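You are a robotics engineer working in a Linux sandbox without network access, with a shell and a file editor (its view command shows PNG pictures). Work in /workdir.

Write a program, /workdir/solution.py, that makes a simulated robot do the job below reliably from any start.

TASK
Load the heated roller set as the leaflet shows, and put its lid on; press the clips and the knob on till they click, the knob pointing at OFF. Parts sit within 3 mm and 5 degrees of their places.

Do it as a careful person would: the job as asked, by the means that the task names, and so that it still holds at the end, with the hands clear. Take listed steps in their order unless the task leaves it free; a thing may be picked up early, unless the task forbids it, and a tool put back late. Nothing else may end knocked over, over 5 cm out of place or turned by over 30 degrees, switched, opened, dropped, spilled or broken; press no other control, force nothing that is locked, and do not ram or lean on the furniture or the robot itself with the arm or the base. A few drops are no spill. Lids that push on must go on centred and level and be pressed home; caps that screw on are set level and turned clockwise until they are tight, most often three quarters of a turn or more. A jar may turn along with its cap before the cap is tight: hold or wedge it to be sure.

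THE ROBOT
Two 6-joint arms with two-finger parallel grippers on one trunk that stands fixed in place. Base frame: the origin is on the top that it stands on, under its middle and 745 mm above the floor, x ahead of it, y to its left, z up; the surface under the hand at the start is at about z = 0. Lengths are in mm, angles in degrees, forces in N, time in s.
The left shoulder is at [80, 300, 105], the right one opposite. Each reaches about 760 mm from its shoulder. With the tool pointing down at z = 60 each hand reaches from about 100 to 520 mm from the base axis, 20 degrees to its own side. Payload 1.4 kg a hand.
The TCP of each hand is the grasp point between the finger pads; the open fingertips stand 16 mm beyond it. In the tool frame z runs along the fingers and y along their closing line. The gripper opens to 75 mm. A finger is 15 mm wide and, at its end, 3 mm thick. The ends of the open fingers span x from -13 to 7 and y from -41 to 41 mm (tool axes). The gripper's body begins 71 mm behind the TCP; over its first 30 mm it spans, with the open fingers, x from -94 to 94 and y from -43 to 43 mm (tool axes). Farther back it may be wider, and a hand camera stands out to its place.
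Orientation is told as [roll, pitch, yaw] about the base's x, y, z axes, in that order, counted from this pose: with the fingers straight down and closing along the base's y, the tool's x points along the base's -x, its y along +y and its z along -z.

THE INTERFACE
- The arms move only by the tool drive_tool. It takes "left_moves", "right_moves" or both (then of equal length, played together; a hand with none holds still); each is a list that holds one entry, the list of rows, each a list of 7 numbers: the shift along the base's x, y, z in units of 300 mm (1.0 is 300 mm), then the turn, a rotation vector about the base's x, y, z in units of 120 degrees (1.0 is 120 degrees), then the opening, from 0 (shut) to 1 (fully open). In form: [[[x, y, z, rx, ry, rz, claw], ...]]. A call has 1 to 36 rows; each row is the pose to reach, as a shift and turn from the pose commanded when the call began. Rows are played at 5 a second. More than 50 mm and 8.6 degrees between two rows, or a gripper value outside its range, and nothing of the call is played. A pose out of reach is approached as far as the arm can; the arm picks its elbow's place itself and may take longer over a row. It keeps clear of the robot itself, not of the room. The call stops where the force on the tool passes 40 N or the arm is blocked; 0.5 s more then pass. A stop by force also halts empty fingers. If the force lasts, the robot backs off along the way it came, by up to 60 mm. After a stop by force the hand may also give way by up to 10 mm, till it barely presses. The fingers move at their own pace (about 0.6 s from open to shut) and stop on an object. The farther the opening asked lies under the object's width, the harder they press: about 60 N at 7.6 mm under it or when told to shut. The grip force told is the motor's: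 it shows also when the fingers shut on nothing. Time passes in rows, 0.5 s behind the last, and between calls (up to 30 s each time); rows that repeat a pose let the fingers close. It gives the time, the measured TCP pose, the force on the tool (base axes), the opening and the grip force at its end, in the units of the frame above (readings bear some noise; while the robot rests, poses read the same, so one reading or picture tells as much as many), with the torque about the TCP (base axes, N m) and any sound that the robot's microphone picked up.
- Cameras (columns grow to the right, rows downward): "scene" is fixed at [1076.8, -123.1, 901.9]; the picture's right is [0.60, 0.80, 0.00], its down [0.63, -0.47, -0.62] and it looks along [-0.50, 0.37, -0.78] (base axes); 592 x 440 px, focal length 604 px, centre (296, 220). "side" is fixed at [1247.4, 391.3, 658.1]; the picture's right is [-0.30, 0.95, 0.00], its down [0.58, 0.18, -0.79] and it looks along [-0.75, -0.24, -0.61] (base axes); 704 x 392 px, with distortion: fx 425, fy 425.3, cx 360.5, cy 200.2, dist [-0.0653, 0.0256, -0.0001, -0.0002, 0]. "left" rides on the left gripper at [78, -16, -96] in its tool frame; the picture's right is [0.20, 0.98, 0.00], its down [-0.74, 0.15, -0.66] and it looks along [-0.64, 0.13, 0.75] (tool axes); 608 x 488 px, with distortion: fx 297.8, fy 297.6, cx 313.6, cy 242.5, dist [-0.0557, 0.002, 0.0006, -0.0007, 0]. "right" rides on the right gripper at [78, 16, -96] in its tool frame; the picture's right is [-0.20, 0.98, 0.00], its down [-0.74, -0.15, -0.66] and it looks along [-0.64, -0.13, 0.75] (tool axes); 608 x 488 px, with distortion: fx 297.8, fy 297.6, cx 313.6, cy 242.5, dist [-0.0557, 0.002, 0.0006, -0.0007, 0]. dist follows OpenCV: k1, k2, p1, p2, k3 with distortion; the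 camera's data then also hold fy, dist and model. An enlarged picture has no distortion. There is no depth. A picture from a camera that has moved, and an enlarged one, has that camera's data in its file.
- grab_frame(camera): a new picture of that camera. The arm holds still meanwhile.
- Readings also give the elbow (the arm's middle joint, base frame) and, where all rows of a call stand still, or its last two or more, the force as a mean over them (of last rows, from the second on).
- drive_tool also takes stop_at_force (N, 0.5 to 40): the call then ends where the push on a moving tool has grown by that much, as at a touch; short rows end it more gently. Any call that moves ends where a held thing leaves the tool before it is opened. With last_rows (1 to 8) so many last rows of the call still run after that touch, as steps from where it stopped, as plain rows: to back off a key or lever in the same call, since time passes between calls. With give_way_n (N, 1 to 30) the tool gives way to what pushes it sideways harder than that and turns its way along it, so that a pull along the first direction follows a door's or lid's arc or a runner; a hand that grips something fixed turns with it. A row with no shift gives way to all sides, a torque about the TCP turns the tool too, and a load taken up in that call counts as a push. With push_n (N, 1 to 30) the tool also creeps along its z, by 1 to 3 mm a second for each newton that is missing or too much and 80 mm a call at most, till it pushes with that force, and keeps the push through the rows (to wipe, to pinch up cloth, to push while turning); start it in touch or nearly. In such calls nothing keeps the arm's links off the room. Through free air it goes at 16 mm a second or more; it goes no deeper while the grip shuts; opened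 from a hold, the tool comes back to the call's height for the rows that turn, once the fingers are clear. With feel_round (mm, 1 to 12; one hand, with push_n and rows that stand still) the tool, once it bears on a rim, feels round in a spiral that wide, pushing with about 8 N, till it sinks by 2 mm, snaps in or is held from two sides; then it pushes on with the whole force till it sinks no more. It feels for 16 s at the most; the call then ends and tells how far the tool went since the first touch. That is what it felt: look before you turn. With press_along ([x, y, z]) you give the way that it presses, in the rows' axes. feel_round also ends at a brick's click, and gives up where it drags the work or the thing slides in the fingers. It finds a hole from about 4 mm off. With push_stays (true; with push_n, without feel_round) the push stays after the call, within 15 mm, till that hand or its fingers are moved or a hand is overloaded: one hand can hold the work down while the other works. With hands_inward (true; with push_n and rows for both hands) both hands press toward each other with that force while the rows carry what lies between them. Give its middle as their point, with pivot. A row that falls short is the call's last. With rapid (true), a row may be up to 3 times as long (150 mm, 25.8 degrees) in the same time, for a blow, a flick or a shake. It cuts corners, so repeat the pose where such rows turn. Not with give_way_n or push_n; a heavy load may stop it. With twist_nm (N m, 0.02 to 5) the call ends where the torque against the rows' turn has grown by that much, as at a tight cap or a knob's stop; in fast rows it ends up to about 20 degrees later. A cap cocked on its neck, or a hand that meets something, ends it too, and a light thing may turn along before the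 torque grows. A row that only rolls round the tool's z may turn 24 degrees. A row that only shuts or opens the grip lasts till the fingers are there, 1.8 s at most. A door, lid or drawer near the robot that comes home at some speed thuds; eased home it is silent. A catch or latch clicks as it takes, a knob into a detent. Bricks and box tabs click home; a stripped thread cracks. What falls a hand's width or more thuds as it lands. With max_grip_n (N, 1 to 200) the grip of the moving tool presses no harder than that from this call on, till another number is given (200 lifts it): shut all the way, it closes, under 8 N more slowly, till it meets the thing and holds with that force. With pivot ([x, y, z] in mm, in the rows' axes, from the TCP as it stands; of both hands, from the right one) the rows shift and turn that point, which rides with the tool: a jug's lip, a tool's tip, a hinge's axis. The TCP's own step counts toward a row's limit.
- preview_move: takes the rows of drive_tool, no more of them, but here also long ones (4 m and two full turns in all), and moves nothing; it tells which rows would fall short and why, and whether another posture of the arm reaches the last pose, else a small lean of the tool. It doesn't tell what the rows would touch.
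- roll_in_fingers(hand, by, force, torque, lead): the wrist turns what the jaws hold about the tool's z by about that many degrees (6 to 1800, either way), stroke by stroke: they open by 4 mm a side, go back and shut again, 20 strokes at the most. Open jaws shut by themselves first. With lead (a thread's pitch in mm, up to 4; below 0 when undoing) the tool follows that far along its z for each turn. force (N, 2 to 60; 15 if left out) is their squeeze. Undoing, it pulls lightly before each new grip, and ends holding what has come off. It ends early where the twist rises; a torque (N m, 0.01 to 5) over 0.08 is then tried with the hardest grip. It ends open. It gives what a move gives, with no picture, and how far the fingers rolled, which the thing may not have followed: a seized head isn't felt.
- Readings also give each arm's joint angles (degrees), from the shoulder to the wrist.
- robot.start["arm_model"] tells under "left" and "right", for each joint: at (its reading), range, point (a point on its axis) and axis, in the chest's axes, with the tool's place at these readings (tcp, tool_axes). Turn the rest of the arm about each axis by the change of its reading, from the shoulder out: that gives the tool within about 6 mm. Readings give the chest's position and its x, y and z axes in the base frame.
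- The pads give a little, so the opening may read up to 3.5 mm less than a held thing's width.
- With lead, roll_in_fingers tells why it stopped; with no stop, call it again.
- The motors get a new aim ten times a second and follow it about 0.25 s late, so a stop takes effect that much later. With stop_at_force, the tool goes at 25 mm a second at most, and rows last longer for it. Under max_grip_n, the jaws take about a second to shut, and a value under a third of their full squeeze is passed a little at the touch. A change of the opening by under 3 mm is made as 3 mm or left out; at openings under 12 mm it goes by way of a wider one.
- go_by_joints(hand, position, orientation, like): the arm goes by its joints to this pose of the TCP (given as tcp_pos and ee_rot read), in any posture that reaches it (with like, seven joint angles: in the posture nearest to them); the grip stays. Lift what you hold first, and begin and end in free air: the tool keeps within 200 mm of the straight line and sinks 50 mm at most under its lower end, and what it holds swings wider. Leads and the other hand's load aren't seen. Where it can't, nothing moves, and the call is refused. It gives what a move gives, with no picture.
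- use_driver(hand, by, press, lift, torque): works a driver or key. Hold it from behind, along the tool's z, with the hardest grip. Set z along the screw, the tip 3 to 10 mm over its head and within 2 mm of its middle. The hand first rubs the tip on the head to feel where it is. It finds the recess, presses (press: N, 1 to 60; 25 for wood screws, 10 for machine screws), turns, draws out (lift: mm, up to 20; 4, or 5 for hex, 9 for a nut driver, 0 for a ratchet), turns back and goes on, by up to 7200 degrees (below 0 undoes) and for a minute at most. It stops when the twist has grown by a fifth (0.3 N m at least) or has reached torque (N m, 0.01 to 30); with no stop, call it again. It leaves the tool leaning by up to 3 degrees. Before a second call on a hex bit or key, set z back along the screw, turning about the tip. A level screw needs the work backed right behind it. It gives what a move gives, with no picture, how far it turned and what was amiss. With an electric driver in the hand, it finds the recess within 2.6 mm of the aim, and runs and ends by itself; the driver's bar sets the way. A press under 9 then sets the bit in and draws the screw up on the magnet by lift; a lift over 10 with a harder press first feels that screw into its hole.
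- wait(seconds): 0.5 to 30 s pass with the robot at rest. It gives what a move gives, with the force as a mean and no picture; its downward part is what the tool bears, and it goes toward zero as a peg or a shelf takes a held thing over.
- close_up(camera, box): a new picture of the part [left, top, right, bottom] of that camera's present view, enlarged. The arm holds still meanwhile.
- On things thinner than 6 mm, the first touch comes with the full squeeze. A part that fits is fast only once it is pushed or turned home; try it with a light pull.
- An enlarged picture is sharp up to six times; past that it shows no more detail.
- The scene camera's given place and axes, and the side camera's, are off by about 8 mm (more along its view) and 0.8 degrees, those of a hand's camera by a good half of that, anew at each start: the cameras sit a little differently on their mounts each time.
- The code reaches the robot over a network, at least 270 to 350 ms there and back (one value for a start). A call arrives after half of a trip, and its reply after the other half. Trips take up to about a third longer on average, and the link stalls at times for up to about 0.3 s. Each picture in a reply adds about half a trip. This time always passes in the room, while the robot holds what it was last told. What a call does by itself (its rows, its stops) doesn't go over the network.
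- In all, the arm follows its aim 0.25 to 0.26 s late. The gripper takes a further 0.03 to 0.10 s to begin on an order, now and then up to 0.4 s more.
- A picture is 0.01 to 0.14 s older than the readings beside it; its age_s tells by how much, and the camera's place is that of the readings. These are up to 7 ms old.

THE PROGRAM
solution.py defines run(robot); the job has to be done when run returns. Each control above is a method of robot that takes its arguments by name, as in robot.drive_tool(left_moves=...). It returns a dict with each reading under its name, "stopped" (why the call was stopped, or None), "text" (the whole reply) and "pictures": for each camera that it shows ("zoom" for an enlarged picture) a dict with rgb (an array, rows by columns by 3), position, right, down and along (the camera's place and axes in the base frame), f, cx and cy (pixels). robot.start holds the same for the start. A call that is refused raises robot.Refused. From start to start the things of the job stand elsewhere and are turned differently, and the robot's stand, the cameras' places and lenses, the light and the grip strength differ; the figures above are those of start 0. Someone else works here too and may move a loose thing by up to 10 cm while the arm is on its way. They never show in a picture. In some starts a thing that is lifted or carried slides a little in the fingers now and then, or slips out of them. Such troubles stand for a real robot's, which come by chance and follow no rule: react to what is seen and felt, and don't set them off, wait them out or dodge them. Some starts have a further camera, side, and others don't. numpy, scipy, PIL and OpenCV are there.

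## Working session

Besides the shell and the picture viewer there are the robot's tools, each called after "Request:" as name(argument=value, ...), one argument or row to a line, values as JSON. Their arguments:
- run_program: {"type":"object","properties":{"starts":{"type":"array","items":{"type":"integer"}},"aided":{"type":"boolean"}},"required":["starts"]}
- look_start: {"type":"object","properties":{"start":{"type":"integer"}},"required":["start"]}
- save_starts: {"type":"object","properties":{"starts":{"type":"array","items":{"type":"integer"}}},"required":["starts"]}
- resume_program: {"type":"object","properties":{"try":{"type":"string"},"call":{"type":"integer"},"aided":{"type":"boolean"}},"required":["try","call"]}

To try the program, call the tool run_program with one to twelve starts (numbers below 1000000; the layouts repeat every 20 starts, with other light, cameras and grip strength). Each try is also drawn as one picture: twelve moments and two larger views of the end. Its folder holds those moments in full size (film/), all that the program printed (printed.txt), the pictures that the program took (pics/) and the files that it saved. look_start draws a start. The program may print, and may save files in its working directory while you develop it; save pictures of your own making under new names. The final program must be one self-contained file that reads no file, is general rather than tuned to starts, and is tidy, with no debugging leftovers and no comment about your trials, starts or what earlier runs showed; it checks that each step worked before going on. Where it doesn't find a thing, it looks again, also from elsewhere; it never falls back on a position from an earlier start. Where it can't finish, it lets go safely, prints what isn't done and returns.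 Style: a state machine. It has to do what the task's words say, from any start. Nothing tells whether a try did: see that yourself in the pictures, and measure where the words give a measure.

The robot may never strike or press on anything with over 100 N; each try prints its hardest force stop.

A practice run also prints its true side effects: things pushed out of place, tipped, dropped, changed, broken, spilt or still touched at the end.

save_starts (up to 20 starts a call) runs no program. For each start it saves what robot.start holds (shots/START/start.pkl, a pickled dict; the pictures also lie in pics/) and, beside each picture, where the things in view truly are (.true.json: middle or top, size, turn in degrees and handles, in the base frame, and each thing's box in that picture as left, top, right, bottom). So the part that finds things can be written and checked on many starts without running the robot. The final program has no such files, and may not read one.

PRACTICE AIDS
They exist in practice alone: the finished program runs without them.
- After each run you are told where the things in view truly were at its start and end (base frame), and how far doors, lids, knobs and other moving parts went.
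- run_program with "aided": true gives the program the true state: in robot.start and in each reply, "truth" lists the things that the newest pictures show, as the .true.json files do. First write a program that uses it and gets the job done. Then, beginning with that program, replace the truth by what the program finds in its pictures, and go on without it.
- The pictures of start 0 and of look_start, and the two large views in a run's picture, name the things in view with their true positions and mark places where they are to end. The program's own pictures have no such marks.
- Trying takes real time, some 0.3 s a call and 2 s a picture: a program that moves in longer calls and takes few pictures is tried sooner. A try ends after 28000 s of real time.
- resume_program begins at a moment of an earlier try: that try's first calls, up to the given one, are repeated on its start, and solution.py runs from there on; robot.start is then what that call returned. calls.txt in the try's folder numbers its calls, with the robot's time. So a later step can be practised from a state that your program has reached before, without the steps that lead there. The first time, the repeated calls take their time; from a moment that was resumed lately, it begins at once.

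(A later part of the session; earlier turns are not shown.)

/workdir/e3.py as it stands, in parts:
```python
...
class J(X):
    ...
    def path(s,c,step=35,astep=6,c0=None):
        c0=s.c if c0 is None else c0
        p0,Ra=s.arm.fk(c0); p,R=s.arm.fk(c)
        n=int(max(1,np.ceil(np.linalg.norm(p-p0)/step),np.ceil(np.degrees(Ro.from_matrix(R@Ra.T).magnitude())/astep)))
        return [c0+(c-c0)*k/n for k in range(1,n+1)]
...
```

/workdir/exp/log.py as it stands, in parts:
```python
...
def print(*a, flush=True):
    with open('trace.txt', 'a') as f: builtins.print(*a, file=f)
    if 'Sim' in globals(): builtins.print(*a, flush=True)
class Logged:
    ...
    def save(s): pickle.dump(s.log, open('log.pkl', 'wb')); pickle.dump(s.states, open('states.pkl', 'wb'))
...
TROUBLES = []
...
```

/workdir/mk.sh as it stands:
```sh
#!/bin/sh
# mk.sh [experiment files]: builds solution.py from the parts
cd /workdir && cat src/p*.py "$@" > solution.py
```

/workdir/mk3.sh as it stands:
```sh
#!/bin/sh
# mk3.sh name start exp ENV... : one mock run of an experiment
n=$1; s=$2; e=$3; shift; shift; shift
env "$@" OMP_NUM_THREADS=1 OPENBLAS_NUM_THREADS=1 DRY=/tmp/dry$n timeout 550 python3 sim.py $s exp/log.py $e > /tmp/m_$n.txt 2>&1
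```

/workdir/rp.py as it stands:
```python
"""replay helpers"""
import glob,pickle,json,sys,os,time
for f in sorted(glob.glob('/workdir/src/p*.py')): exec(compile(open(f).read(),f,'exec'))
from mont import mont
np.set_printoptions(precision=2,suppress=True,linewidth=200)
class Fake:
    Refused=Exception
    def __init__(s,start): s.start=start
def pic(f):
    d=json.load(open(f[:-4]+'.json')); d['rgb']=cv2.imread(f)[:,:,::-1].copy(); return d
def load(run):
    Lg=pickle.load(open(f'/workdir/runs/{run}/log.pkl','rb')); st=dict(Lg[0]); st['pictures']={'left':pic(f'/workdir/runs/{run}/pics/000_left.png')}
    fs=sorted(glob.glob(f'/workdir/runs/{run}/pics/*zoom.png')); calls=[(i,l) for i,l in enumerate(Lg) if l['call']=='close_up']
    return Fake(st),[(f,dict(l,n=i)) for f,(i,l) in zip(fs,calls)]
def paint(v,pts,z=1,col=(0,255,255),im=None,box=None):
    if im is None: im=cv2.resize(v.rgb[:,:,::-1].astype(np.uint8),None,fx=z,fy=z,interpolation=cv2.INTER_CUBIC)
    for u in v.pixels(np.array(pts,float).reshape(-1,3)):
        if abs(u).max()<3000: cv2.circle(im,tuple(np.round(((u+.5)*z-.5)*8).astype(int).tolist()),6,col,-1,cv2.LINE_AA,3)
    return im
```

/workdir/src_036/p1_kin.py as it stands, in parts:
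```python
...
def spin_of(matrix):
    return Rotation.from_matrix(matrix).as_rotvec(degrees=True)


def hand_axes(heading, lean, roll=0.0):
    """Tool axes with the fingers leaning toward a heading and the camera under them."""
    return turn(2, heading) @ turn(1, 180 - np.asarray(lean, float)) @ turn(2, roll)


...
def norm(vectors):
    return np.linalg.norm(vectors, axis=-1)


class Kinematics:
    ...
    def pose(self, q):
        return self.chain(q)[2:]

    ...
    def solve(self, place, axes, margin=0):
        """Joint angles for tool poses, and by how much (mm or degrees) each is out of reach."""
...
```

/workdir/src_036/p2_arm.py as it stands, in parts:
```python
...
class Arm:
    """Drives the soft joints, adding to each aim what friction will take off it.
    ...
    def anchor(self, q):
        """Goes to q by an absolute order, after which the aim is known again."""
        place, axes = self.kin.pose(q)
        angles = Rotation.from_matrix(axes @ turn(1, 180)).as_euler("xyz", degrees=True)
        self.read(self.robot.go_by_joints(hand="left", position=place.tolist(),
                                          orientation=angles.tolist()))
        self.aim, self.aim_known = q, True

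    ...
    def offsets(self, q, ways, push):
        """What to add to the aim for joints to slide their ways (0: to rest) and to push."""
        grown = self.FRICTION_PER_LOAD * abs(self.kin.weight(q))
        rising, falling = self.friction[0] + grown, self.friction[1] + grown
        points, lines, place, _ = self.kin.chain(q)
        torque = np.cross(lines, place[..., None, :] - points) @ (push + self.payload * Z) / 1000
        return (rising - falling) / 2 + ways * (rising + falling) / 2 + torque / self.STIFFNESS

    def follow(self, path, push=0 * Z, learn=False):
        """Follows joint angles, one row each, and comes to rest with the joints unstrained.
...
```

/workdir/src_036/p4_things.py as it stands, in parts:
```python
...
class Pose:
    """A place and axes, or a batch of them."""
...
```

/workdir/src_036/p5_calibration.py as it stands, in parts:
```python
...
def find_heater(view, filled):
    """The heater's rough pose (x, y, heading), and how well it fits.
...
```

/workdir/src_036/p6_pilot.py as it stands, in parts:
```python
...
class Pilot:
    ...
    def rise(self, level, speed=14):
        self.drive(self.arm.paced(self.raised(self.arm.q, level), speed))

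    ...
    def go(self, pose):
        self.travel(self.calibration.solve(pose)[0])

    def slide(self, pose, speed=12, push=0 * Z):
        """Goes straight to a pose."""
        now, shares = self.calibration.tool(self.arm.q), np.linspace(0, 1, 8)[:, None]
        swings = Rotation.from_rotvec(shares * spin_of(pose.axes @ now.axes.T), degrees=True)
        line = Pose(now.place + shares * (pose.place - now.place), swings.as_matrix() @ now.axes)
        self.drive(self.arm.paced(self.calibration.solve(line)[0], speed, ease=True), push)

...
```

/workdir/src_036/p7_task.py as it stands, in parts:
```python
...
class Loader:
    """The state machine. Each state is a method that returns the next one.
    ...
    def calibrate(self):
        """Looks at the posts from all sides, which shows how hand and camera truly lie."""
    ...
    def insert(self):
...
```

```bash
cd /workdir && sed -n 30,131p src/p1_kin.py | sed -n '/^class Kinematics/,$p'; cat > /tmp/q5.py <<'EOF'
import sys; sys.path.insert(0,'/workdir')
from rp import *
class R: pass
r=R(); r.start=pickle.load(open('/workdir/shots/4/start.pkl','rb')); arm=Arm(r); kin=arm.kin
print(kin.limits)
for q in ([34.5,43.3,55,70,96,36],[32.9,37.1,64.2,69.2,96.6,36.3]):
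  q=np.array(q); p,A=kin.pose(q); print('q',q,np.round(p,1))
  for f in (12,22,31,38,43):
    a=q+arm.offsets(q,0*q,-f*Z); p2,A2=kin.pose(a); print(f,np.round(a,1),np.round(p2-p,1),round(norm(p2-p)),np.round(spin_of(A2@A.T),1))
EOF
python3 /tmp/q5.py; python3 - <<'EOF'
import pickle
L=pickle.load(open('/workdir/runs/035_start0/log.pkl','rb'))
for k in (234,235,236,237): print([l for l in L[k]['text'].split('\n') if 'leant' in l], L[k]['left_elbow'])
EOF
```

```text
class Kinematics:
    """Closed-form kinematics of the left arm, measured off the robot's own model."""

    USED = [0, 1, 3, 4, 5, 6]
    MASSES = np.array([1.2, 1.0, 0.45, 1.1])

    def __init__(self, start):
        model = start["arm_model"]["left"]
        at = np.array(model["at"])[self.USED]
        chest = np.array(start["chest position"])
        points = np.array(model["point"])[self.USED] + chest
        self.limits = np.array(model["range"])[self.USED] + [3, -3]
        self.base = points[0] * [1, 1, 0]
        flat = (points - self.base) @ turn(2, -at[0])
        self.shoulder = flat[1] * [1, 0, 1]
        upper, fore, wrist = np.diff(flat[1:5], axis=0)
        self.bend = bearing(fore[[2, 0]]) - at[1] - at[2]
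        along = turn(1, at[1:4].sum())[:, 2]
        self.links = np.array([norm(upper), norm(fore), wrist @ along])
        pivot = self.base + turn(2, -at[0]) @ (flat[3] + self.links[2] * along)
        self.tool = np.array(model["tool_axes"]) @ (np.array(model["tcp"]) + chest - pivot)
        self.limits[2, 0] = 5 - self.bend

    def chain(self, q):
        """The six joints' points and axes, and the tool's place and axes."""
        yaw = turn(2, -q[..., 0])
        pitch = np.cumsum(q[..., 1:4], -1) + [0, self.bend, 0]
        steps = self.links[:, None] * turn(1, pitch)[..., 2]
        flat = np.concatenate([0 * steps[..., :1, :], np.cumsum(steps, -2)], -2) + self.shoulder
        joints = self.base + flat @ np.swapaxes(yaw, -1, -2)
        wrist = yaw @ turn(1, pitch[..., 2])
        axes = wrist @ turn(0, 90 - q[..., 4]) @ turn(2, -q[..., 5])
        side = yaw[..., 1]
        lines = np.stack([-yaw[..., 2], side, side, side, -wrist[..., 0], -axes[..., 2]], -2)
        points = joints[..., [0, 0, 1, 2, 3, 3], :]
        points[..., 0, :] = self.base
        return points, lines, joints[..., 3, :] + axes @ self.tool, axes

    def pose(self, q):
        return self.chain(q)[2:]

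    def jacobian(self, q, point=None):
        """Shift of a point on the tool, and the tool's turn, for a degree of each joint."""
        points, lines, place, _ = self.chain(q)
        point = place if point is None else point
        return np.vstack([np.radians(np.cross(lines, point - points)).T, lines.T])

    def weight(self, q):
        """The torque of the arm's own weight about each joint, in N m."""
        points, lines, _, axes = self.chain(q)
        middles = np.stack([points[..., 1:3, :].mean(-2), points[..., 2:4, :].mean(-2),
                            points[..., 4, :], points[..., 4, :] + 40 * axes[..., 2]], -2)
        arms = middles[..., None, :, :] - points[..., :, None, :]
        levers = (np.cross(arms, -Z) * lines[..., :, None, :]).sum(-1)
        carried = np.arange(4) >= np.array([0, 0, 1, 2, 3, 3])[:, None]
        return 0.00981 * (levers * carried) @ self.MASSES

    def solve(self, place, axes, margin=0):
        """Joint angles for tool poses, and by how much (mm or degrees) each is out of reach."""
        pivot = place - axes @ self.tool - self.base
        yaw = -np.degrees(np.arctan2(pivot[..., 1], pivot[..., 0]))
        m = turn(2, yaw) @ axes
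        pitch = np.degrees(np.arctan2(m[..., 0, 2], m[..., 2, 2]))
        pitch = wrap(pitch - 150) + 150
        upper, fore, wrist = self.links
        out = norm(pivot[..., :2]) - self.shoulder[0] - wrist * np.sin(np.radians(pitch))
        up = pivot[..., 2] - self.shoulder[2] - wrist * np.cos(np.radians(pitch))
        span = np.hypot(out, up)
        elbow = np.arccos(np.clip((span ** 2 - upper ** 2 - fore ** 2) / (2 * upper * fore), -1, 1))
        elbow = np.maximum(elbow, np.radians(self.limits[2, 0] + self.bend + margin))
        reached = np.array([fore * np.sin(elbow), upper + fore * np.cos(elbow)])
        shoulder = np.degrees(np.arctan2(out, up) - np.arctan2(*reached))
        elbow = np.degrees(elbow) - self.bend
        q = np.stack([yaw, shoulder, elbow, pitch - shoulder - elbow,
                      90 + np.degrees(np.arcsin(np.clip(m[..., 1, 2], -1, 1))),
                      -np.degrees(np.arctan2(m[..., 1, 0], m[..., 1, 1]))], -1)
        kept = np.clip(q, *self.limits.T)
        return kept, abs(span - np.hypot(*reached)) + abs(q - kept).max(-1)
[[-145.    170.  ]
 [ -85.    115.  ]
 [  18.75  172.  ]
 [ -85.     85.  ]
 [   5.    175.  ]
 [-115.    115.  ]]
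q [34.5 43.3 55.  70.  96.  36. ] [439.7  28.9  76.9]
12 [34.5 46.9 57.1 71.  96.6 35.9] [-11.8  10.2 -36.6] 40 [ 4.2  5.1 -0. ]
22 [34.5 50.1 59.  71.8 97.  35.8] [-24.6  20.7 -67.3] 75 [ 8.   9.8 -0.1]
31 [34.5 53.  60.7 72.5 97.4 35.7] [-37.6  31.2 -93.1] 105 [11.3 13.9 -0.2]
38 [34.5 55.2 62.  73.1 97.8 35.7] [ -48.7   40.  -111.7] 128 [13.9 17.2 -0.3]
43 [34.5 56.8 62.9 73.5 98.  35.6] [ -57.    46.6 -124.3] 144 [15.8 19.5 -0.4]
q [32.9 37.1 64.2 69.2 96.6 36.3] [422.7  57.3  81.7]
12 [32.9 40.4 66.2 69.5 97.1 36.3] [ -9.6   7.8 -32.3] 35 [3.5 4.5 0. ]
22 [32.9 43.4 68.  69.8 97.4 36.3] [-20.2  16.  -60. ] 65 [6.5 8.6 0. ]
31 [32.9 46.1 69.7 70.1 97.8 36.3] [-31.2  24.3 -83.5] 92 [ 9.3 12.3 -0. ]
38 [32.9 48.2 71.  70.3 98.  36.2] [ -40.6   31.3 -100.8] 113 [11.5 15.1 -0.1]
43 [32.9 49.7 71.9 70.4 98.2 36.2] [ -47.7   36.6 -112.6] 128 [13.1 17.2 -0.1]
['the left forearm leant on something, up to 6 N'] [157.0, 161.0, 322.0]
['the left forearm leant on something, up to 7 N'] [158.1, 160.0, 321.0]
['the left forearm leant on something, up to 6 N'] [158.1, 160.0, 321.0]
['the left forearm leant on something, up to 19 N'] [158.1, 159.9, 322.1]
```

```bash
cd /workdir && cat > exp/e32.py <<'EOF'


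def odd(robot):
    d = robot.log[-1]; t = [l for l in d['text'].split('\n') if not l.startswith(('left_', 'right_', 'time', 'chest', 'truth', 'left joints', 'stops so'))]
    return '%d t%.1f %s F%s q%s %s' % (len(robot.log) - 1, d['time'], d['left_tcp_pos'], d['left_contact_force'], d['left_joint angles'][1:5], ' / '.join(t)[:260])
def run(robot):
    try:
        robot = Logged(robot); loader = Loader(robot); pilot, arm = loader.pilot, loader.arm
        loader.find_heater(); loader.calibrate(); arm.opening = 0
        for y, forces, how in ((-72, (12, 22, 31, 38), 'rows'), (-72, (22, 31, 38, 38, 38, 43), 'rows'), (-40, (22, 31, 38), 'rows'), (-72, (22, 31, 38), 'anchor'),
                               (-40, (22, 31, 38, 38, 43), 'rows'), (-72, (22, 31, 36), 'rows'), (-72, (22, 31, 38), 'rows')):
            pose = loader.heater @ Pose([-99, y, 51 + 16], hand_axes(0, 13))
            try:
                pilot.go(pose + 35 * Z); pilot.slide(pose + -1 * Z, speed=8); print('---', y, how, odd(robot))
                q = pilot.calibration.solve(pose + -2 * Z)[0]
                for force in forces:
                    stopped = arm.follow([q], -force * Z); print('push', force, 'far %.0f' % norm(pilot.kin.pose(arm.aim)[0] - pilot.kin.pose(arm.q)[0]), odd(robot))
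                    if stopped: break
                if how == 'rows': arm.follow([arm.q])
                else: arm.anchor(arm.q)
                print('unload', odd(robot)); arm.aim, arm.aim_known = arm.q, False
            except (Interrupted, robot.Refused) as e: print('trouble', e); arm.aim, arm.aim_known = arm.q, False
        pilot.rise(150)
    except Exception: print(traceback.format_exc()); builtins.print(traceback.format_exc()[-300:])
    finally: robot.save(); builtins.print('t', robot.time, 'troubles', TROUBLES)
EOF
./mk3.sh x 4 exp/e32.py; grep -v "look #\|SIM touch" /tmp/m_x.txt | cut -c1-150 | head -12; tail -2 /tmp/m_x.txt; ./mk.sh exp/log.py exp/e32.py
```

```text
--- -72 rows 20 t38.1 [471.2, 43.7, 78.9] F[-0.7, 0.0, -0.2] q[47.9, 0.0, 46.5, 72.4] 
push 12 far 3 21 t39.9 [470.4, 44.2, 77.9] F[-0.7, 0.0, -0.2] q[47.9, 0.0, 46.8, 72.4] 
SOUND 22 snap
push 22 far 3 22 t41.8 [470.4, 44.2, 77.9] F[-0.7, 0.0, -0.2] q[47.9, 0.0, 46.8, 72.4] 
SOUND 23 snap
push 31 far 3 23 t43.6 [470.4, 44.2, 77.9] F[-0.7, 0.0, -0.2] q[47.9, 0.0, 46.8, 72.4] 
SOUND 24 snap
push 38 far 3 24 t45.5 [470.4, 44.2, 77.9] F[-0.7, 0.0, -0.2] q[47.9, 0.0, 46.8, 72.4] 
unload 25 t47.3 [470.4, 44.2, 77.9] F[-0.7, 0.0, -0.2] q[47.9, 0.0, 46.8, 72.4] 
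--- -72 rows 29 t57.4 [470.7, 44.7, 78.6] F[-0.7, 0.0, -0.2] q[47.9, 0.0, 46.5, 72.6] 
SOUND 30 snap
push 22 far 4 30 t59.2 [470.8, 44.6, 77.7] F[-0.7, 0.0, -0.2] q[47.8, 0.0, 47.0, 72.2] 
t 164.74999999999986 troubles []
sim time 165 pics 8 calls 79 cpu 3
```

Request:
run_program(
  starts=[124,16,1,2],
  aided=true,
)

```text
start 124: the program ran to its end; ended at 161 s after 74 calls; force stops 0; side effects: none; picture: runs/037_start124/film.png
truly, at the start (base frame, mm): roller heater middle [553.0, 117.0, 53.0], turned -178.0 degrees; large roller middle [343.0, 249.0, 40.0], turned -178.0 degrees; large roller middle [280.0, 180.0, 40.0], turned -178.0 degrees; large roller middle [216.0, 112.0, 40.0], turned -178.0 degrees; roller lid middle [827.0, 167.0, 57.0], turned -88.0 degrees; large roller middle [351.0, 51.0, 40.0], turned -178.0 degrees; medium roller middle [277.0, 246.0, 40.0], turned -178.0 degrees; medium roller middle [214.0, 178.0, 40.0], turned -178.0 degrees; medium roller middle [348.0, 117.0, 40.0], turned -178.0 degrees; medium roller middle [285.0, 48.0, 40.0], turned -178.0 degrees; small roller middle [211.0, 244.0, 40.0], turned -178.0 degrees; small roller middle [346.0, 183.0, 40.0], turned -178.0 degrees; small roller middle [282.0, 114.0, 40.0], turned -178.0 degrees; small roller middle [219.0, 46.0, 40.0], turned -178.0 degrees; roller clip middle [668.0, 266.0, 27.0], turned -173.0 degrees; roller clip middle [608.0, 264.0, 27.0], turned 174.0 degrees
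truly, at the end (base frame, mm): roller heater middle [553.0, 117.0, 53.0], turned -178.0 degrees; large roller middle [343.0, 249.0, 40.0], turned -178.0 degrees; large roller middle [280.0, 180.0, 40.0], turned -178.0 degrees; roller lid middle [827.0, 167.0, 57.0], turned -88.0 degrees; large roller middle [351.0, 51.0, 40.0], turned -178.0 degrees; medium roller middle [277.0, 246.0, 40.0], turned -178.0 degrees; medium roller middle [214.0, 178.0, 40.0], turned -178.0 degrees; medium roller middle [348.0, 117.0, 40.0], turned -178.0 degrees; medium roller middle [285.0, 48.0, 40.0], turned -178.0 degrees; small roller middle [211.0, 244.0, 40.0], turned -178.0 degrees; small roller middle [346.0, 183.0, 40.0], turned -178.0 degrees; small roller middle [282.0, 114.0, 40.0], turned -178.0 degrees; small roller middle [219.0, 46.0, 40.0], turned -178.0 degrees; roller clip middle [668.0, 266.0, 27.0], turned -173.0 degrees; roller clip middle [608.0, 264.0, 27.0], turned 174.0 degrees; roller clip middle [548.0, 262.0, 27.0], turned -175.0 degrees
t 161.1 troubles []

start 16: the program ran to its end; ended at 161 s after 74 calls; force stops 0; side effects: none; picture: runs/037_start16/film.png
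truly, at the start (base frame, mm): roller heater middle [550.0, 142.0, 53.0], turned 180.0 degrees; large roller middle [345.0, 282.0, 40.0], turned -180.0 degrees; large roller middle [279.0, 216.0, 40.0], turned 180.0 degrees; large roller middle [213.0, 150.0, 40.0], turned 180.0 degrees; roller lid middle [825.0, 182.0, 57.0], turned -90.0 degrees; large roller middle [345.0, 84.0, 40.0], turned 180.0 degrees; medium roller middle [279.0, 282.0, 40.0], turned -180.0 degrees; medium roller middle [213.0, 216.0, 40.0], turned 180.0 degrees; medium roller middle [345.0, 150.0, 40.0], turned 180.0 degrees; medium roller middle [279.0, 84.0, 40.0], turned 180.0 degrees; small roller middle [213.0, 282.0, 40.0], turned -180.0 degrees; small roller middle [345.0, 216.0, 40.0], turned 180.0 degrees; small roller middle [279.0, 150.0, 40.0], turned 180.0 degrees; small roller middle [213.0, 84.0, 40.0], turned 180.0 degrees; roller clip middle [670.0, 287.0, 27.0], turned -175.0 degrees; roller clip middle [610.0, 287.0, 27.0], turned 172.0 degrees
truly, at the end (base frame, mm): roller heater middle [550.0, 142.0, 53.0], turned -180.0 degrees; large roller middle [345.0, 282.0, 40.0], turned -180.0 degrees; large roller middle [279.0, 216.0, 40.0], turned 180.0 degrees; large roller middle [213.0, 150.0, 40.0], turned 180.0 degrees; roller lid middle [825.0, 182.0, 57.0], turned -90.0 degrees; large roller middle [345.0, 84.0, 40.0], turned 180.0 degrees; medium roller middle [279.0, 282.0, 40.0], turned -180.0 degrees; medium roller middle [213.0, 216.0, 40.0], turned 180.0 degrees; medium roller middle [345.0, 150.0, 40.0], turned 180.0 degrees; medium roller middle [279.0, 84.0, 40.0], turned 180.0 degrees; small roller middle [213.0, 282.0, 40.0], turned -180.0 degrees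; small roller middle [345.0, 216.0, 40.0], turned 180.0 degrees; small roller middle [279.0, 150.0, 40.0], turned 180.0 degrees; small roller middle [213.0, 84.0, 40.0], turned 180.0 degrees; roller clip middle [670.0, 287.0, 27.0], turned -175.0 degrees; roller clip middle [610.0, 287.0, 27.0], turned 172.0 degrees
t 160.9 troubles []

start 1: the program ran to its end; ended at 158 s after 75 calls; force stops 0; side effects: none; picture: runs/037_start1/film.png
truly, at the start (base frame, mm): roller heater middle [553.0, 137.0, 53.0], turned 180.0 degrees; large roller middle [349.0, 278.0, 40.0], turned 180.0 degrees; large roller middle [283.0, 213.0, 40.0], turned 180.0 degrees; large roller middle [216.0, 147.0, 40.0], turned 180.0 degrees; roller lid middle [829.0, 175.0, 57.0], turned -90.0 degrees; large roller middle [348.0, 80.0, 40.0], turned 180.0 degrees; medium roller middle [283.0, 279.0, 40.0], turned 180.0 degrees; medium roller middle [217.0, 213.0, 40.0], turned 180.0 degrees; medium roller middle [348.0, 146.0, 40.0], turned 180.0 degrees; medium roller middle [282.0, 81.0, 40.0], turned 180.0 degrees; small roller middle [217.0, 279.0, 40.0], turned 180.0 degrees; small roller middle [349.0, 212.0, 40.0], turned 180.0 degrees; small roller middle [282.0, 147.0, 40.0], turned 180.0 degrees; small roller middle [216.0, 81.0, 40.0], turned 180.0 degrees; roller clip middle [674.0, 281.0, 27.0], turned -175.0 degrees; roller clip middle [614.0, 281.0, 27.0], turned 172.0 degrees
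truly, at the end (base frame, mm): roller heater middle [553.0, 137.0, 53.0], turned 180.0 degrees; large roller middle [349.0, 278.0, 40.0], turned 180.0 degrees; large roller middle [283.0, 213.0, 40.0], turned 180.0 degrees; large roller middle [216.0, 147.0, 40.0], turned 180.0 degrees; roller lid middle [829.0, 175.0, 57.0], turned -90.0 degrees; large roller middle [348.0, 80.0, 40.0], turned 180.0 degrees; medium roller middle [283.0, 279.0, 40.0], turned 180.0 degrees; medium roller middle [217.0, 213.0, 40.0], turned 180.0 degrees; medium roller middle [348.0, 146.0, 40.0], turned 180.0 degrees; medium roller middle [282.0, 81.0, 40.0], turned 180.0 degrees; small roller middle [217.0, 279.0, 40.0], turned 180.0 degrees; small roller middle [349.0, 212.0, 40.0], turned 180.0 degrees; small roller middle [282.0, 147.0, 40.0], turned 180.0 degrees; small roller middle [216.0, 81.0, 40.0], turned 180.0 degrees; roller clip middle [674.0, 281.0, 27.0], turned -175.0 degrees; roller clip middle [614.0, 281.0, 27.0], turned 172.0 degrees
t 157.4 troubles []

start 2: the program ran to its end; ended at 166 s after 76 calls; force stops 0; side effects: none; picture: runs/037_start2/film.png
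truly, at the start (base frame, mm): roller heater middle [548.0, 119.0, 53.0], turned 180.0 degrees; large roller middle [343.0, 260.0, 40.0], turned 180.0 degrees; large roller middle [277.0, 194.0, 40.0], turned 180.0 degrees; large roller middle [211.0, 129.0, 40.0], turned 180.0 degrees; roller lid middle [823.0, 159.0, 57.0], turned -90.0 degrees; large roller middle [343.0, 62.0, 40.0], turned 180.0 degrees; medium roller middle [277.0, 260.0, 40.0], turned 180.0 degrees; medium roller middle [211.0, 195.0, 40.0], turned 180.0 degrees; medium roller middle [343.0, 128.0, 40.0], turned 180.0 degrees; medium roller middle [277.0, 62.0, 40.0], turned 180.0 degrees; small roller middle [211.0, 261.0, 40.0], turned 180.0 degrees; small roller middle [343.0, 194.0, 40.0], turned 180.0 degrees; small roller middle [277.0, 128.0, 40.0], turned 180.0 degrees; small roller middle [211.0, 63.0, 40.0], turned 180.0 degrees; roller clip middle [668.0, 264.0, 27.0], turned -175.0 degrees; roller clip middle [608.0, 264.0, 27.0], turned 172.0 degrees
truly, at the end (base frame, mm): roller heater middle [548.0, 120.0, 53.0], turned 180.0 degrees; large roller middle [343.0, 260.0, 40.0], turned 180.0 degrees; large roller middle [277.0, 194.0, 40.0], turned 180.0 degrees; large roller middle [211.0, 129.0, 40.0], turned 180.0 degrees; roller lid middle [823.0, 159.0, 57.0], turned -90.0 degrees; large roller middle [343.0, 62.0, 40.0], turned 180.0 degrees; medium roller middle [277.0, 260.0, 40.0], turned 180.0 degrees; medium roller middle [211.0, 195.0, 40.0], turned 180.0 degrees; medium roller middle [343.0, 128.0, 40.0], turned 180.0 degrees; medium roller middle [277.0, 62.0, 40.0], turned 180.0 degrees; small roller middle [211.0, 261.0, 40.0], turned 180.0 degrees;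 small roller middle [343.0, 194.0, 40.0], turned 180.0 degrees; small roller middle [277.0, 128.0, 40.0], turned 180.0 degrees; small roller middle [211.0, 63.0, 40.0], turned 180.0 degrees; roller clip middle [668.0, 264.0, 27.0], turned -175.0 degrees; roller clip middle [608.0, 264.0, 27.0], turned 172.0 degrees
t 166.1 troubles []
```

```bash
cd /workdir && cp final_036.py solution.py; for s in 124; do grep -v "look #\|^STOPPED" runs/037_start$s/trace.txt | cut -c1-230; done; for s in 16 1 2; do echo == $s; grep -E "^(unload|push (38|43|36))" runs/037_start$s/trace.txt | cut -c1-200; done
```

```text
--- -72 rows 20 t39.5 [455.7, 34.2, 72.9] F[-1.7, 1.8, -0.2] q[44.8, 0.0, 53.5, 68.6] 
push 12 far 40 21 t41.6 [455.2, 34.7, 69.7] F[-7.4, 5.9, 7.7] q[45.0, 0.0, 53.7, 68.5] 
push 22 far 75 22 t43.5 [454.7, 34.7, 67.9] F[-0.9, 0.5, 18.8] q[45.3, 0.0, 53.7, 68.6] 
push 31 far 101 23 t45.4 [452.5, 35.4, 62.2] F[0.6, 0.9, 27.0] q[45.7, 0.0, 54.1, 68.7] 
push 38 far 0 24 t47.7 [455.2, 34.0, 70.9] F[-0.5, -0.9, 5.2] q[44.9, 0.0, 53.6, 68.6] stopped in row 5 (left hand): the arm was blocked (hand on something outside); the commanded pose is now the measured one
unload 25 t49.6 [455.4, 34.1, 71.6] F[-0.8, 0.9, 3.1] q[44.9, 0.0, 53.5, 68.6] 
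--- -72 rows 29 t59.4 [456.9, 34.4, 72.9] F[1.2, -0.5, -0.2] q[44.9, 0.0, 53.3, 68.5] 
push 22 far 75 30 t61.5 [455.7, 34.4, 67.5] F[2.6, -2.3, 20.2] q[45.3, 0.0, 53.7, 68.4] 
push 31 far 102 31 t63.4 [453.3, 35.3, 62.5] F[1.0, 0.5, 27.2] q[45.7, 0.0, 54.0, 68.6] 
push 38 far 0 32 t65.8 [456.0, 33.8, 71.3] F[-1.1, 0.4, 5.2] q[45.0, 0.0, 53.5, 68.4] stopped in row 5 (left hand): the arm was blocked (hand on something outside); the commanded pose is now the measured one
unload 33 t67.7 [456.1, 33.5, 72.1] F[-1.6, 1.7, 2.7] q[44.9, 0.0, 53.5, 68.5] 
--- -40 rows 37 t77.3 [455.0, 66.8, 72.2] F[-0.7, -0.6, -0.9] q[39.0, 0.0, 63.5, 63.9] 
push 22 far 72 38 t79.5 [453.6, 66.3, 67.7] F[1.2, 0.5, 19.7] q[40.0, 0.0, 62.9, 64.6] 
push 31 far 94 39 t81.3 [450.5, 67.8, 59.9] F[-3.7, 2.3, 24.5] q[40.1, 0.0, 64.3, 63.9] 
push 38 far 0 40 t83.6 [454.1, 66.0, 70.7] F[0.1, -0.2, 4.7] q[39.1, 0.0, 63.6, 63.9] stopped in row 5 (left hand): the arm was blocked (hand on something outside); the commanded pose is now the measured one
unload 41 t85.6 [454.3, 65.3, 71.4] F[3.1, -1.1, 4.5] q[39.1, 0.0, 63.5, 63.9] 
--- -72 anchor 45 t95.4 [456.7, 34.6, 72.8] F[1.9, -2.0, 0.0] q[44.9, 0.0, 53.3, 68.6] 
push 22 far 75 46 t97.6 [455.3, 34.7, 67.7] F[0.3, -0.2, 21.0] q[45.1, 0.0, 54.0, 68.2] 
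push 31 far 100 47 t99.5 [452.9, 35.5, 60.8] F[-2.8, 1.0, 25.0] q[45.8, 0.0, 54.3, 68.4] 
push 38 far 0 48 t101.7 [456.0, 34.2, 71.3] F[-0.8, 0.2, 4.0] q[44.8, 0.0, 53.8, 68.2] stopped in row 5 (left hand): the arm was blocked (hand on something outside); the commanded pose is now the measured one
unload 49 t103.0 [456.4, 34.3, 72.4] F[1.6, -0.7, 0.6] q[44.7, 0.0, 53.7, 68.3] 
--- -40 rows 53 t113.0 [454.7, 67.0, 72.1] F[-1.8, 1.3, -1.4] q[39.1, 0.0, 63.3, 64.1] 
push 22 far 72 54 t115.0 [453.4, 66.9, 67.4] F[-1.3, -1.3, 19.0] q[39.7, 0.0, 63.4, 64.3] 
push 31 far 97 55 t117.0 [451.3, 68.2, 62.0] F[-0.1, 0.0, 26.3] q[40.1, 0.0, 63.8, 64.4] 
push 38 far 0 56 t119.3 [454.1, 66.0, 70.9] F[-0.1, 0.0, 4.6] q[39.3, 0.0, 63.2, 64.3] stopped in row 5 (left hand): the arm was blocked (hand on something outside); the commanded pose is now the measured one
unload 57 t121.2 [453.8, 65.7, 71.4] F[2.3, -1.4, 4.1] q[39.3, 0.0, 63.1, 64.3] 
--- -72 rows 61 t131.1 [455.5, 35.3, 72.6] F[-2.1, 0.1, -0.5] q[44.6, 0.0, 53.8, 68.6] 
push 22 far 73 62 t133.2 [453.6, 36.0, 66.3] F[4.3, -2.9, 22.5] q[45.6, 0.0, 53.3, 69.2] 
push 31 far 99 63 t135.0 [451.5, 37.0, 60.1] F[-3.6, 2.6, 24.7] q[45.6, 0.0, 54.8, 68.4] 
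push 36 far 0 64 t137.4 [454.7, 34.8, 71.3] F[0.4, -0.3, 5.4] q[44.7, 0.0, 53.9, 68.5] stopped in row 5 (left hand): the arm was blocked (hand on something outside); the commanded pose is now the measured one
unload 65 t139.4 [454.8, 34.3, 71.9] F[3.7, -2.4, 4.4] q[44.7, 0.0, 53.8, 68.5] 
--- -72 rows 69 t149.2 [456.2, 34.2, 72.9] F[2.5, -0.7, 0.9] q[44.9, 0.0, 53.3, 68.7] 
push 22 far 75 70 t151.5 [454.7, 34.3, 67.7] F[-5.0, 2.1, 18.0] q[45.4, 0.0, 53.5, 68.7] 
push 31 far 99 71 t153.4 [452.1, 35.8, 60.0] F[-5.1, 2.7, 25.7] q[45.5, 0.0, 55.1, 67.9] 
push 38 far 0 72 t155.7 [455.6, 34.2, 71.0] F[-0.6, 1.1, 4.4] q[44.7, 0.0, 53.9, 68.2] stopped in row 5 (left hand): the arm was blocked (hand on something outside); the commanded pose is now the measured one
unload 73 t157.6 [455.6, 33.5, 71.9] F[4.1, -2.1, 6.0] q[44.7, 0.0, 53.8, 68.2] 
== 16
push 38 far 0 24 t48.7 [450.0, 75.3, 66.6] F[-1.2, 0.3, 3.5] q[42.0, 0.0, 59.5, 68.9] stopped in row 5 (left hand): the arm was blocked (hand on something outside); the commanded pose is now the measu
unload 25 t50.6 [450.3, 75.7, 67.0] F[-0.7, -0.2, 1.5] q[42.0, 0.0, 59.4, 68.9] 
push 38 far 0 32 t66.5 [450.8, 74.9, 66.5] F[-1.0, -0.8, 3.7] q[42.5, 0.0, 58.6, 69.3] stopped in row 5 (left hand): the arm was blocked (hand on something outside); the commanded pose is now the meas
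unload 33 t68.4 [450.9, 75.1, 67.0] F[0.4, -1.1, 2.1] q[42.4, 0.0, 58.6, 69.3] 
push 38 far 0 40 t84.5 [451.0, 106.8, 66.1] F[0.0, -0.5, 4.3] q[37.9, 0.0, 66.4, 65.7] stopped in row 5 (left hand): the arm was blocked (hand on something outside); the commanded pose is now the meas
unload 41 t86.4 [451.2, 106.9, 66.9] F[0.4, 0.3, 1.8] q[37.9, 0.0, 66.4, 65.7] 
push 38 far 108 48 t102.2 [447.2, 76.3, 57.6] F[2.0, -1.3, 34.5] q[43.7, 0.0, 58.7, 69.9] 
unload 49 t103.8 [450.3, 74.8, 67.0] F[-0.6, -0.5, 3.1] q[42.7, 0.0, 58.2, 69.8] 
push 38 far 0 56 t120.0 [450.9, 106.8, 66.4] F[-1.4, 0.7, 3.4] q[37.9, 0.0, 66.5, 65.6] stopped in row 5 (left hand): the arm was blocked (hand on something outside); the commanded pose is now the mea
unload 57 t121.9 [451.1, 107.1, 66.9] F[-0.2, -0.7, 1.4] q[37.8, 0.0, 66.5, 65.6] 
push 36 far 102 64 t137.4 [447.8, 76.3, 57.7] F[0.9, -1.2, 31.3] q[43.6, 0.0, 58.7, 69.8] 
unload 65 t139.7 [450.1, 73.5, 67.0] F[-4.6, 2.2, 0.2] q[42.7, 0.0, 58.2, 69.7] 
push 38 far 0 72 t155.6 [449.8, 74.7, 66.4] F[-0.2, -0.3, 3.8] q[42.3, 0.0, 59.0, 69.2] stopped in row 5 (left hand): the arm was blocked (hand on something outside); the commanded pose is now the mea
unload 73 t157.5 [450.0, 74.9, 66.9] F[-2.2, 1.4, 1.1] q[42.3, 0.0, 59.0, 69.2] 
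== 1
push 38 far 0 24 t46.4 [453.3, 64.5, 68.0] F[0.1, -0.6, 3.6] q[42.1, 0.0, 59.1, 67.4] stopped in row 5 (left hand): the arm was blocked (hand on something outside); the commanded pose is now the measu
unload 25 t48.3 [453.6, 64.6, 68.6] F[-0.1, 0.7, 2.3] q[42.0, 0.0, 59.0, 67.4] 
push 38 far 0 32 t64.3 [454.3, 66.3, 68.1] F[0.8, -0.8, 4.0] q[42.2, 0.0, 58.9, 67.5] stopped in row 5 (left hand): the arm was blocked (hand on something outside); the commanded pose is now the measu
unload 33 t66.1 [454.5, 66.2, 68.7] F[2.6, -2.4, 4.0] q[42.1, 0.0, 58.9, 67.5] 
push 38 far 108 40 t81.8 [450.2, 99.2, 57.7] F[0.8, 0.1, 33.2] q[38.4, 0.0, 67.5, 63.9] 
unload 41 t84.5 [494.5, 77.7, 133.0] F[5.9, -3.9, -0.2] q[35.0, 0.0, 58.2, 60.9] 
push 38 far 0 48 t99.7 [453.9, 65.0, 67.8] F[0.5, -1.3, 4.5] q[42.1, 0.0, 59.2, 67.2] stopped in row 5 (left hand): the arm was blocked (hand on something outside); the commanded pose is now the measu
unload 49 t100.8 [454.4, 65.4, 68.8] F[1.2, -0.2, 1.2] q[42.0, 0.0, 59.1, 67.2] 
push 38 far 109 56 t116.5 [451.0, 98.7, 57.7] F[-0.3, 0.8, 32.8] q[38.4, 0.0, 67.5, 63.7] 
push 38 far 0 57 t117.4 [454.2, 96.8, 67.7] F[0.9, -0.3, 4.7] q[37.5, 0.0, 66.9, 63.6] stopped in row 1 (left hand): the arm was blocked (hand on something outside); the commanded pose is now the meas
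unload 58 t119.3 [454.5, 97.1, 68.4] F[1.4, -0.4, 2.9] q[37.4, 0.0, 66.8, 63.6] 
push 36 far 107 65 t134.7 [450.3, 67.2, 57.7] F[-5.0, 2.8, 29.5] q[42.8, 0.0, 60.1, 67.1] 
unload 66 t137.4 [489.6, 43.4, 135.9] F[3.3, -0.9, -1.8] q[40.4, 0.0, 48.2, 66.5] 
push 38 far 0 73 t152.1 [453.4, 65.7, 68.0] F[0.5, -1.0, 4.8] q[42.1, 0.0, 59.1, 67.5] stopped in row 5 (left hand): the arm was blocked (hand on something outside); the commanded pose is now the meas
unload 74 t154.0 [453.5, 65.4, 68.7] F[0.3, -0.9, 3.1] q[42.0, 0.0, 59.0, 67.5] 
== 2
push 38 far 0 24 t48.7 [447.9, 48.6, 68.5] F[-1.1, -0.6, 4.6] q[43.8, 0.0, 55.9, 69.3] stopped in row 5 (left hand): the arm was blocked (hand on something outside); the commanded pose is now the meas
unload 25 t50.6 [448.0, 48.6, 69.2] F[2.9, -1.8, 4.0] q[43.8, 0.0, 55.9, 69.3] 
push 38 far 0 32 t66.9 [448.2, 49.5, 68.6] F[-1.0, 0.5, 3.3] q[43.7, 0.0, 56.2, 69.1] stopped in row 5 (left hand): the arm was blocked (hand on something outside); the commanded pose is now the measu
unload 33 t68.8 [448.4, 49.6, 69.1] F[2.8, -2.2, 3.9] q[43.6, 0.0, 56.2, 69.1] 
push 38 far 109 40 t84.9 [444.8, 83.3, 57.9] F[-1.5, -1.1, 33.3] q[39.7, 0.0, 65.4, 65.4] 
unload 41 t87.7 [489.3, 58.0, 133.2] F[0.0, 0.6, -4.2] q[37.9, 0.0, 53.0, 64.4] 
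push 38 far 0 48 t103.3 [448.1, 49.9, 68.2] F[-0.7, -0.2, 4.1] q[43.8, 0.0, 56.1, 69.3] stopped in row 5 (left hand): the arm was blocked (hand on something outside); the commanded pose is now the mea
unload 49 t104.5 [448.3, 50.0, 69.3] F[2.1, -1.0, 0.9] q[43.6, 0.0, 56.1, 69.3] 
push 38 far 110 56 t120.3 [446.4, 82.4, 57.9] F[2.7, -1.8, 34.3] q[39.9, 0.0, 65.0, 65.3] 
push 38 far 122 57 t122.8 [450.4, 80.0, 68.7] F[-1.5, 0.5, -0.3] q[38.8, 0.0, 64.4, 65.0] 
push 43 far 136 58 t124.7 [449.9, 80.7, 67.8] F[2.9, -0.8, 8.4] q[38.2, 0.0, 65.7, 63.9] 
unload 59 t127.2 [496.2, 55.1, 142.8] F[0.2, -0.6, -2.6] q[37.1, 0.0, 53.1, 62.4] 
push 36 far 109 66 t142.3 [446.0, 51.3, 58.1] F[-2.0, 0.5, 31.9] q[44.9, 0.0, 56.5, 69.4] 
unload 67 t145.2 [487.9, 23.5, 139.0] F[-2.4, 1.4, -3.9] q[43.6, 0.0, 42.1, 69.2] 
push 38 far 0 74 t160.8 [448.2, 49.3, 68.5] F[-1.2, -0.6, 3.4] q[43.8, 0.0, 56.0, 69.3] stopped in row 5 (left hand): the arm was blocked (hand on something outside); the commanded pose is now the mea
unload 75 t162.8 [448.1, 49.1, 69.1] F[0.0, -0.3, 2.0] q[43.8, 0.0, 56.0, 69.3] 
```

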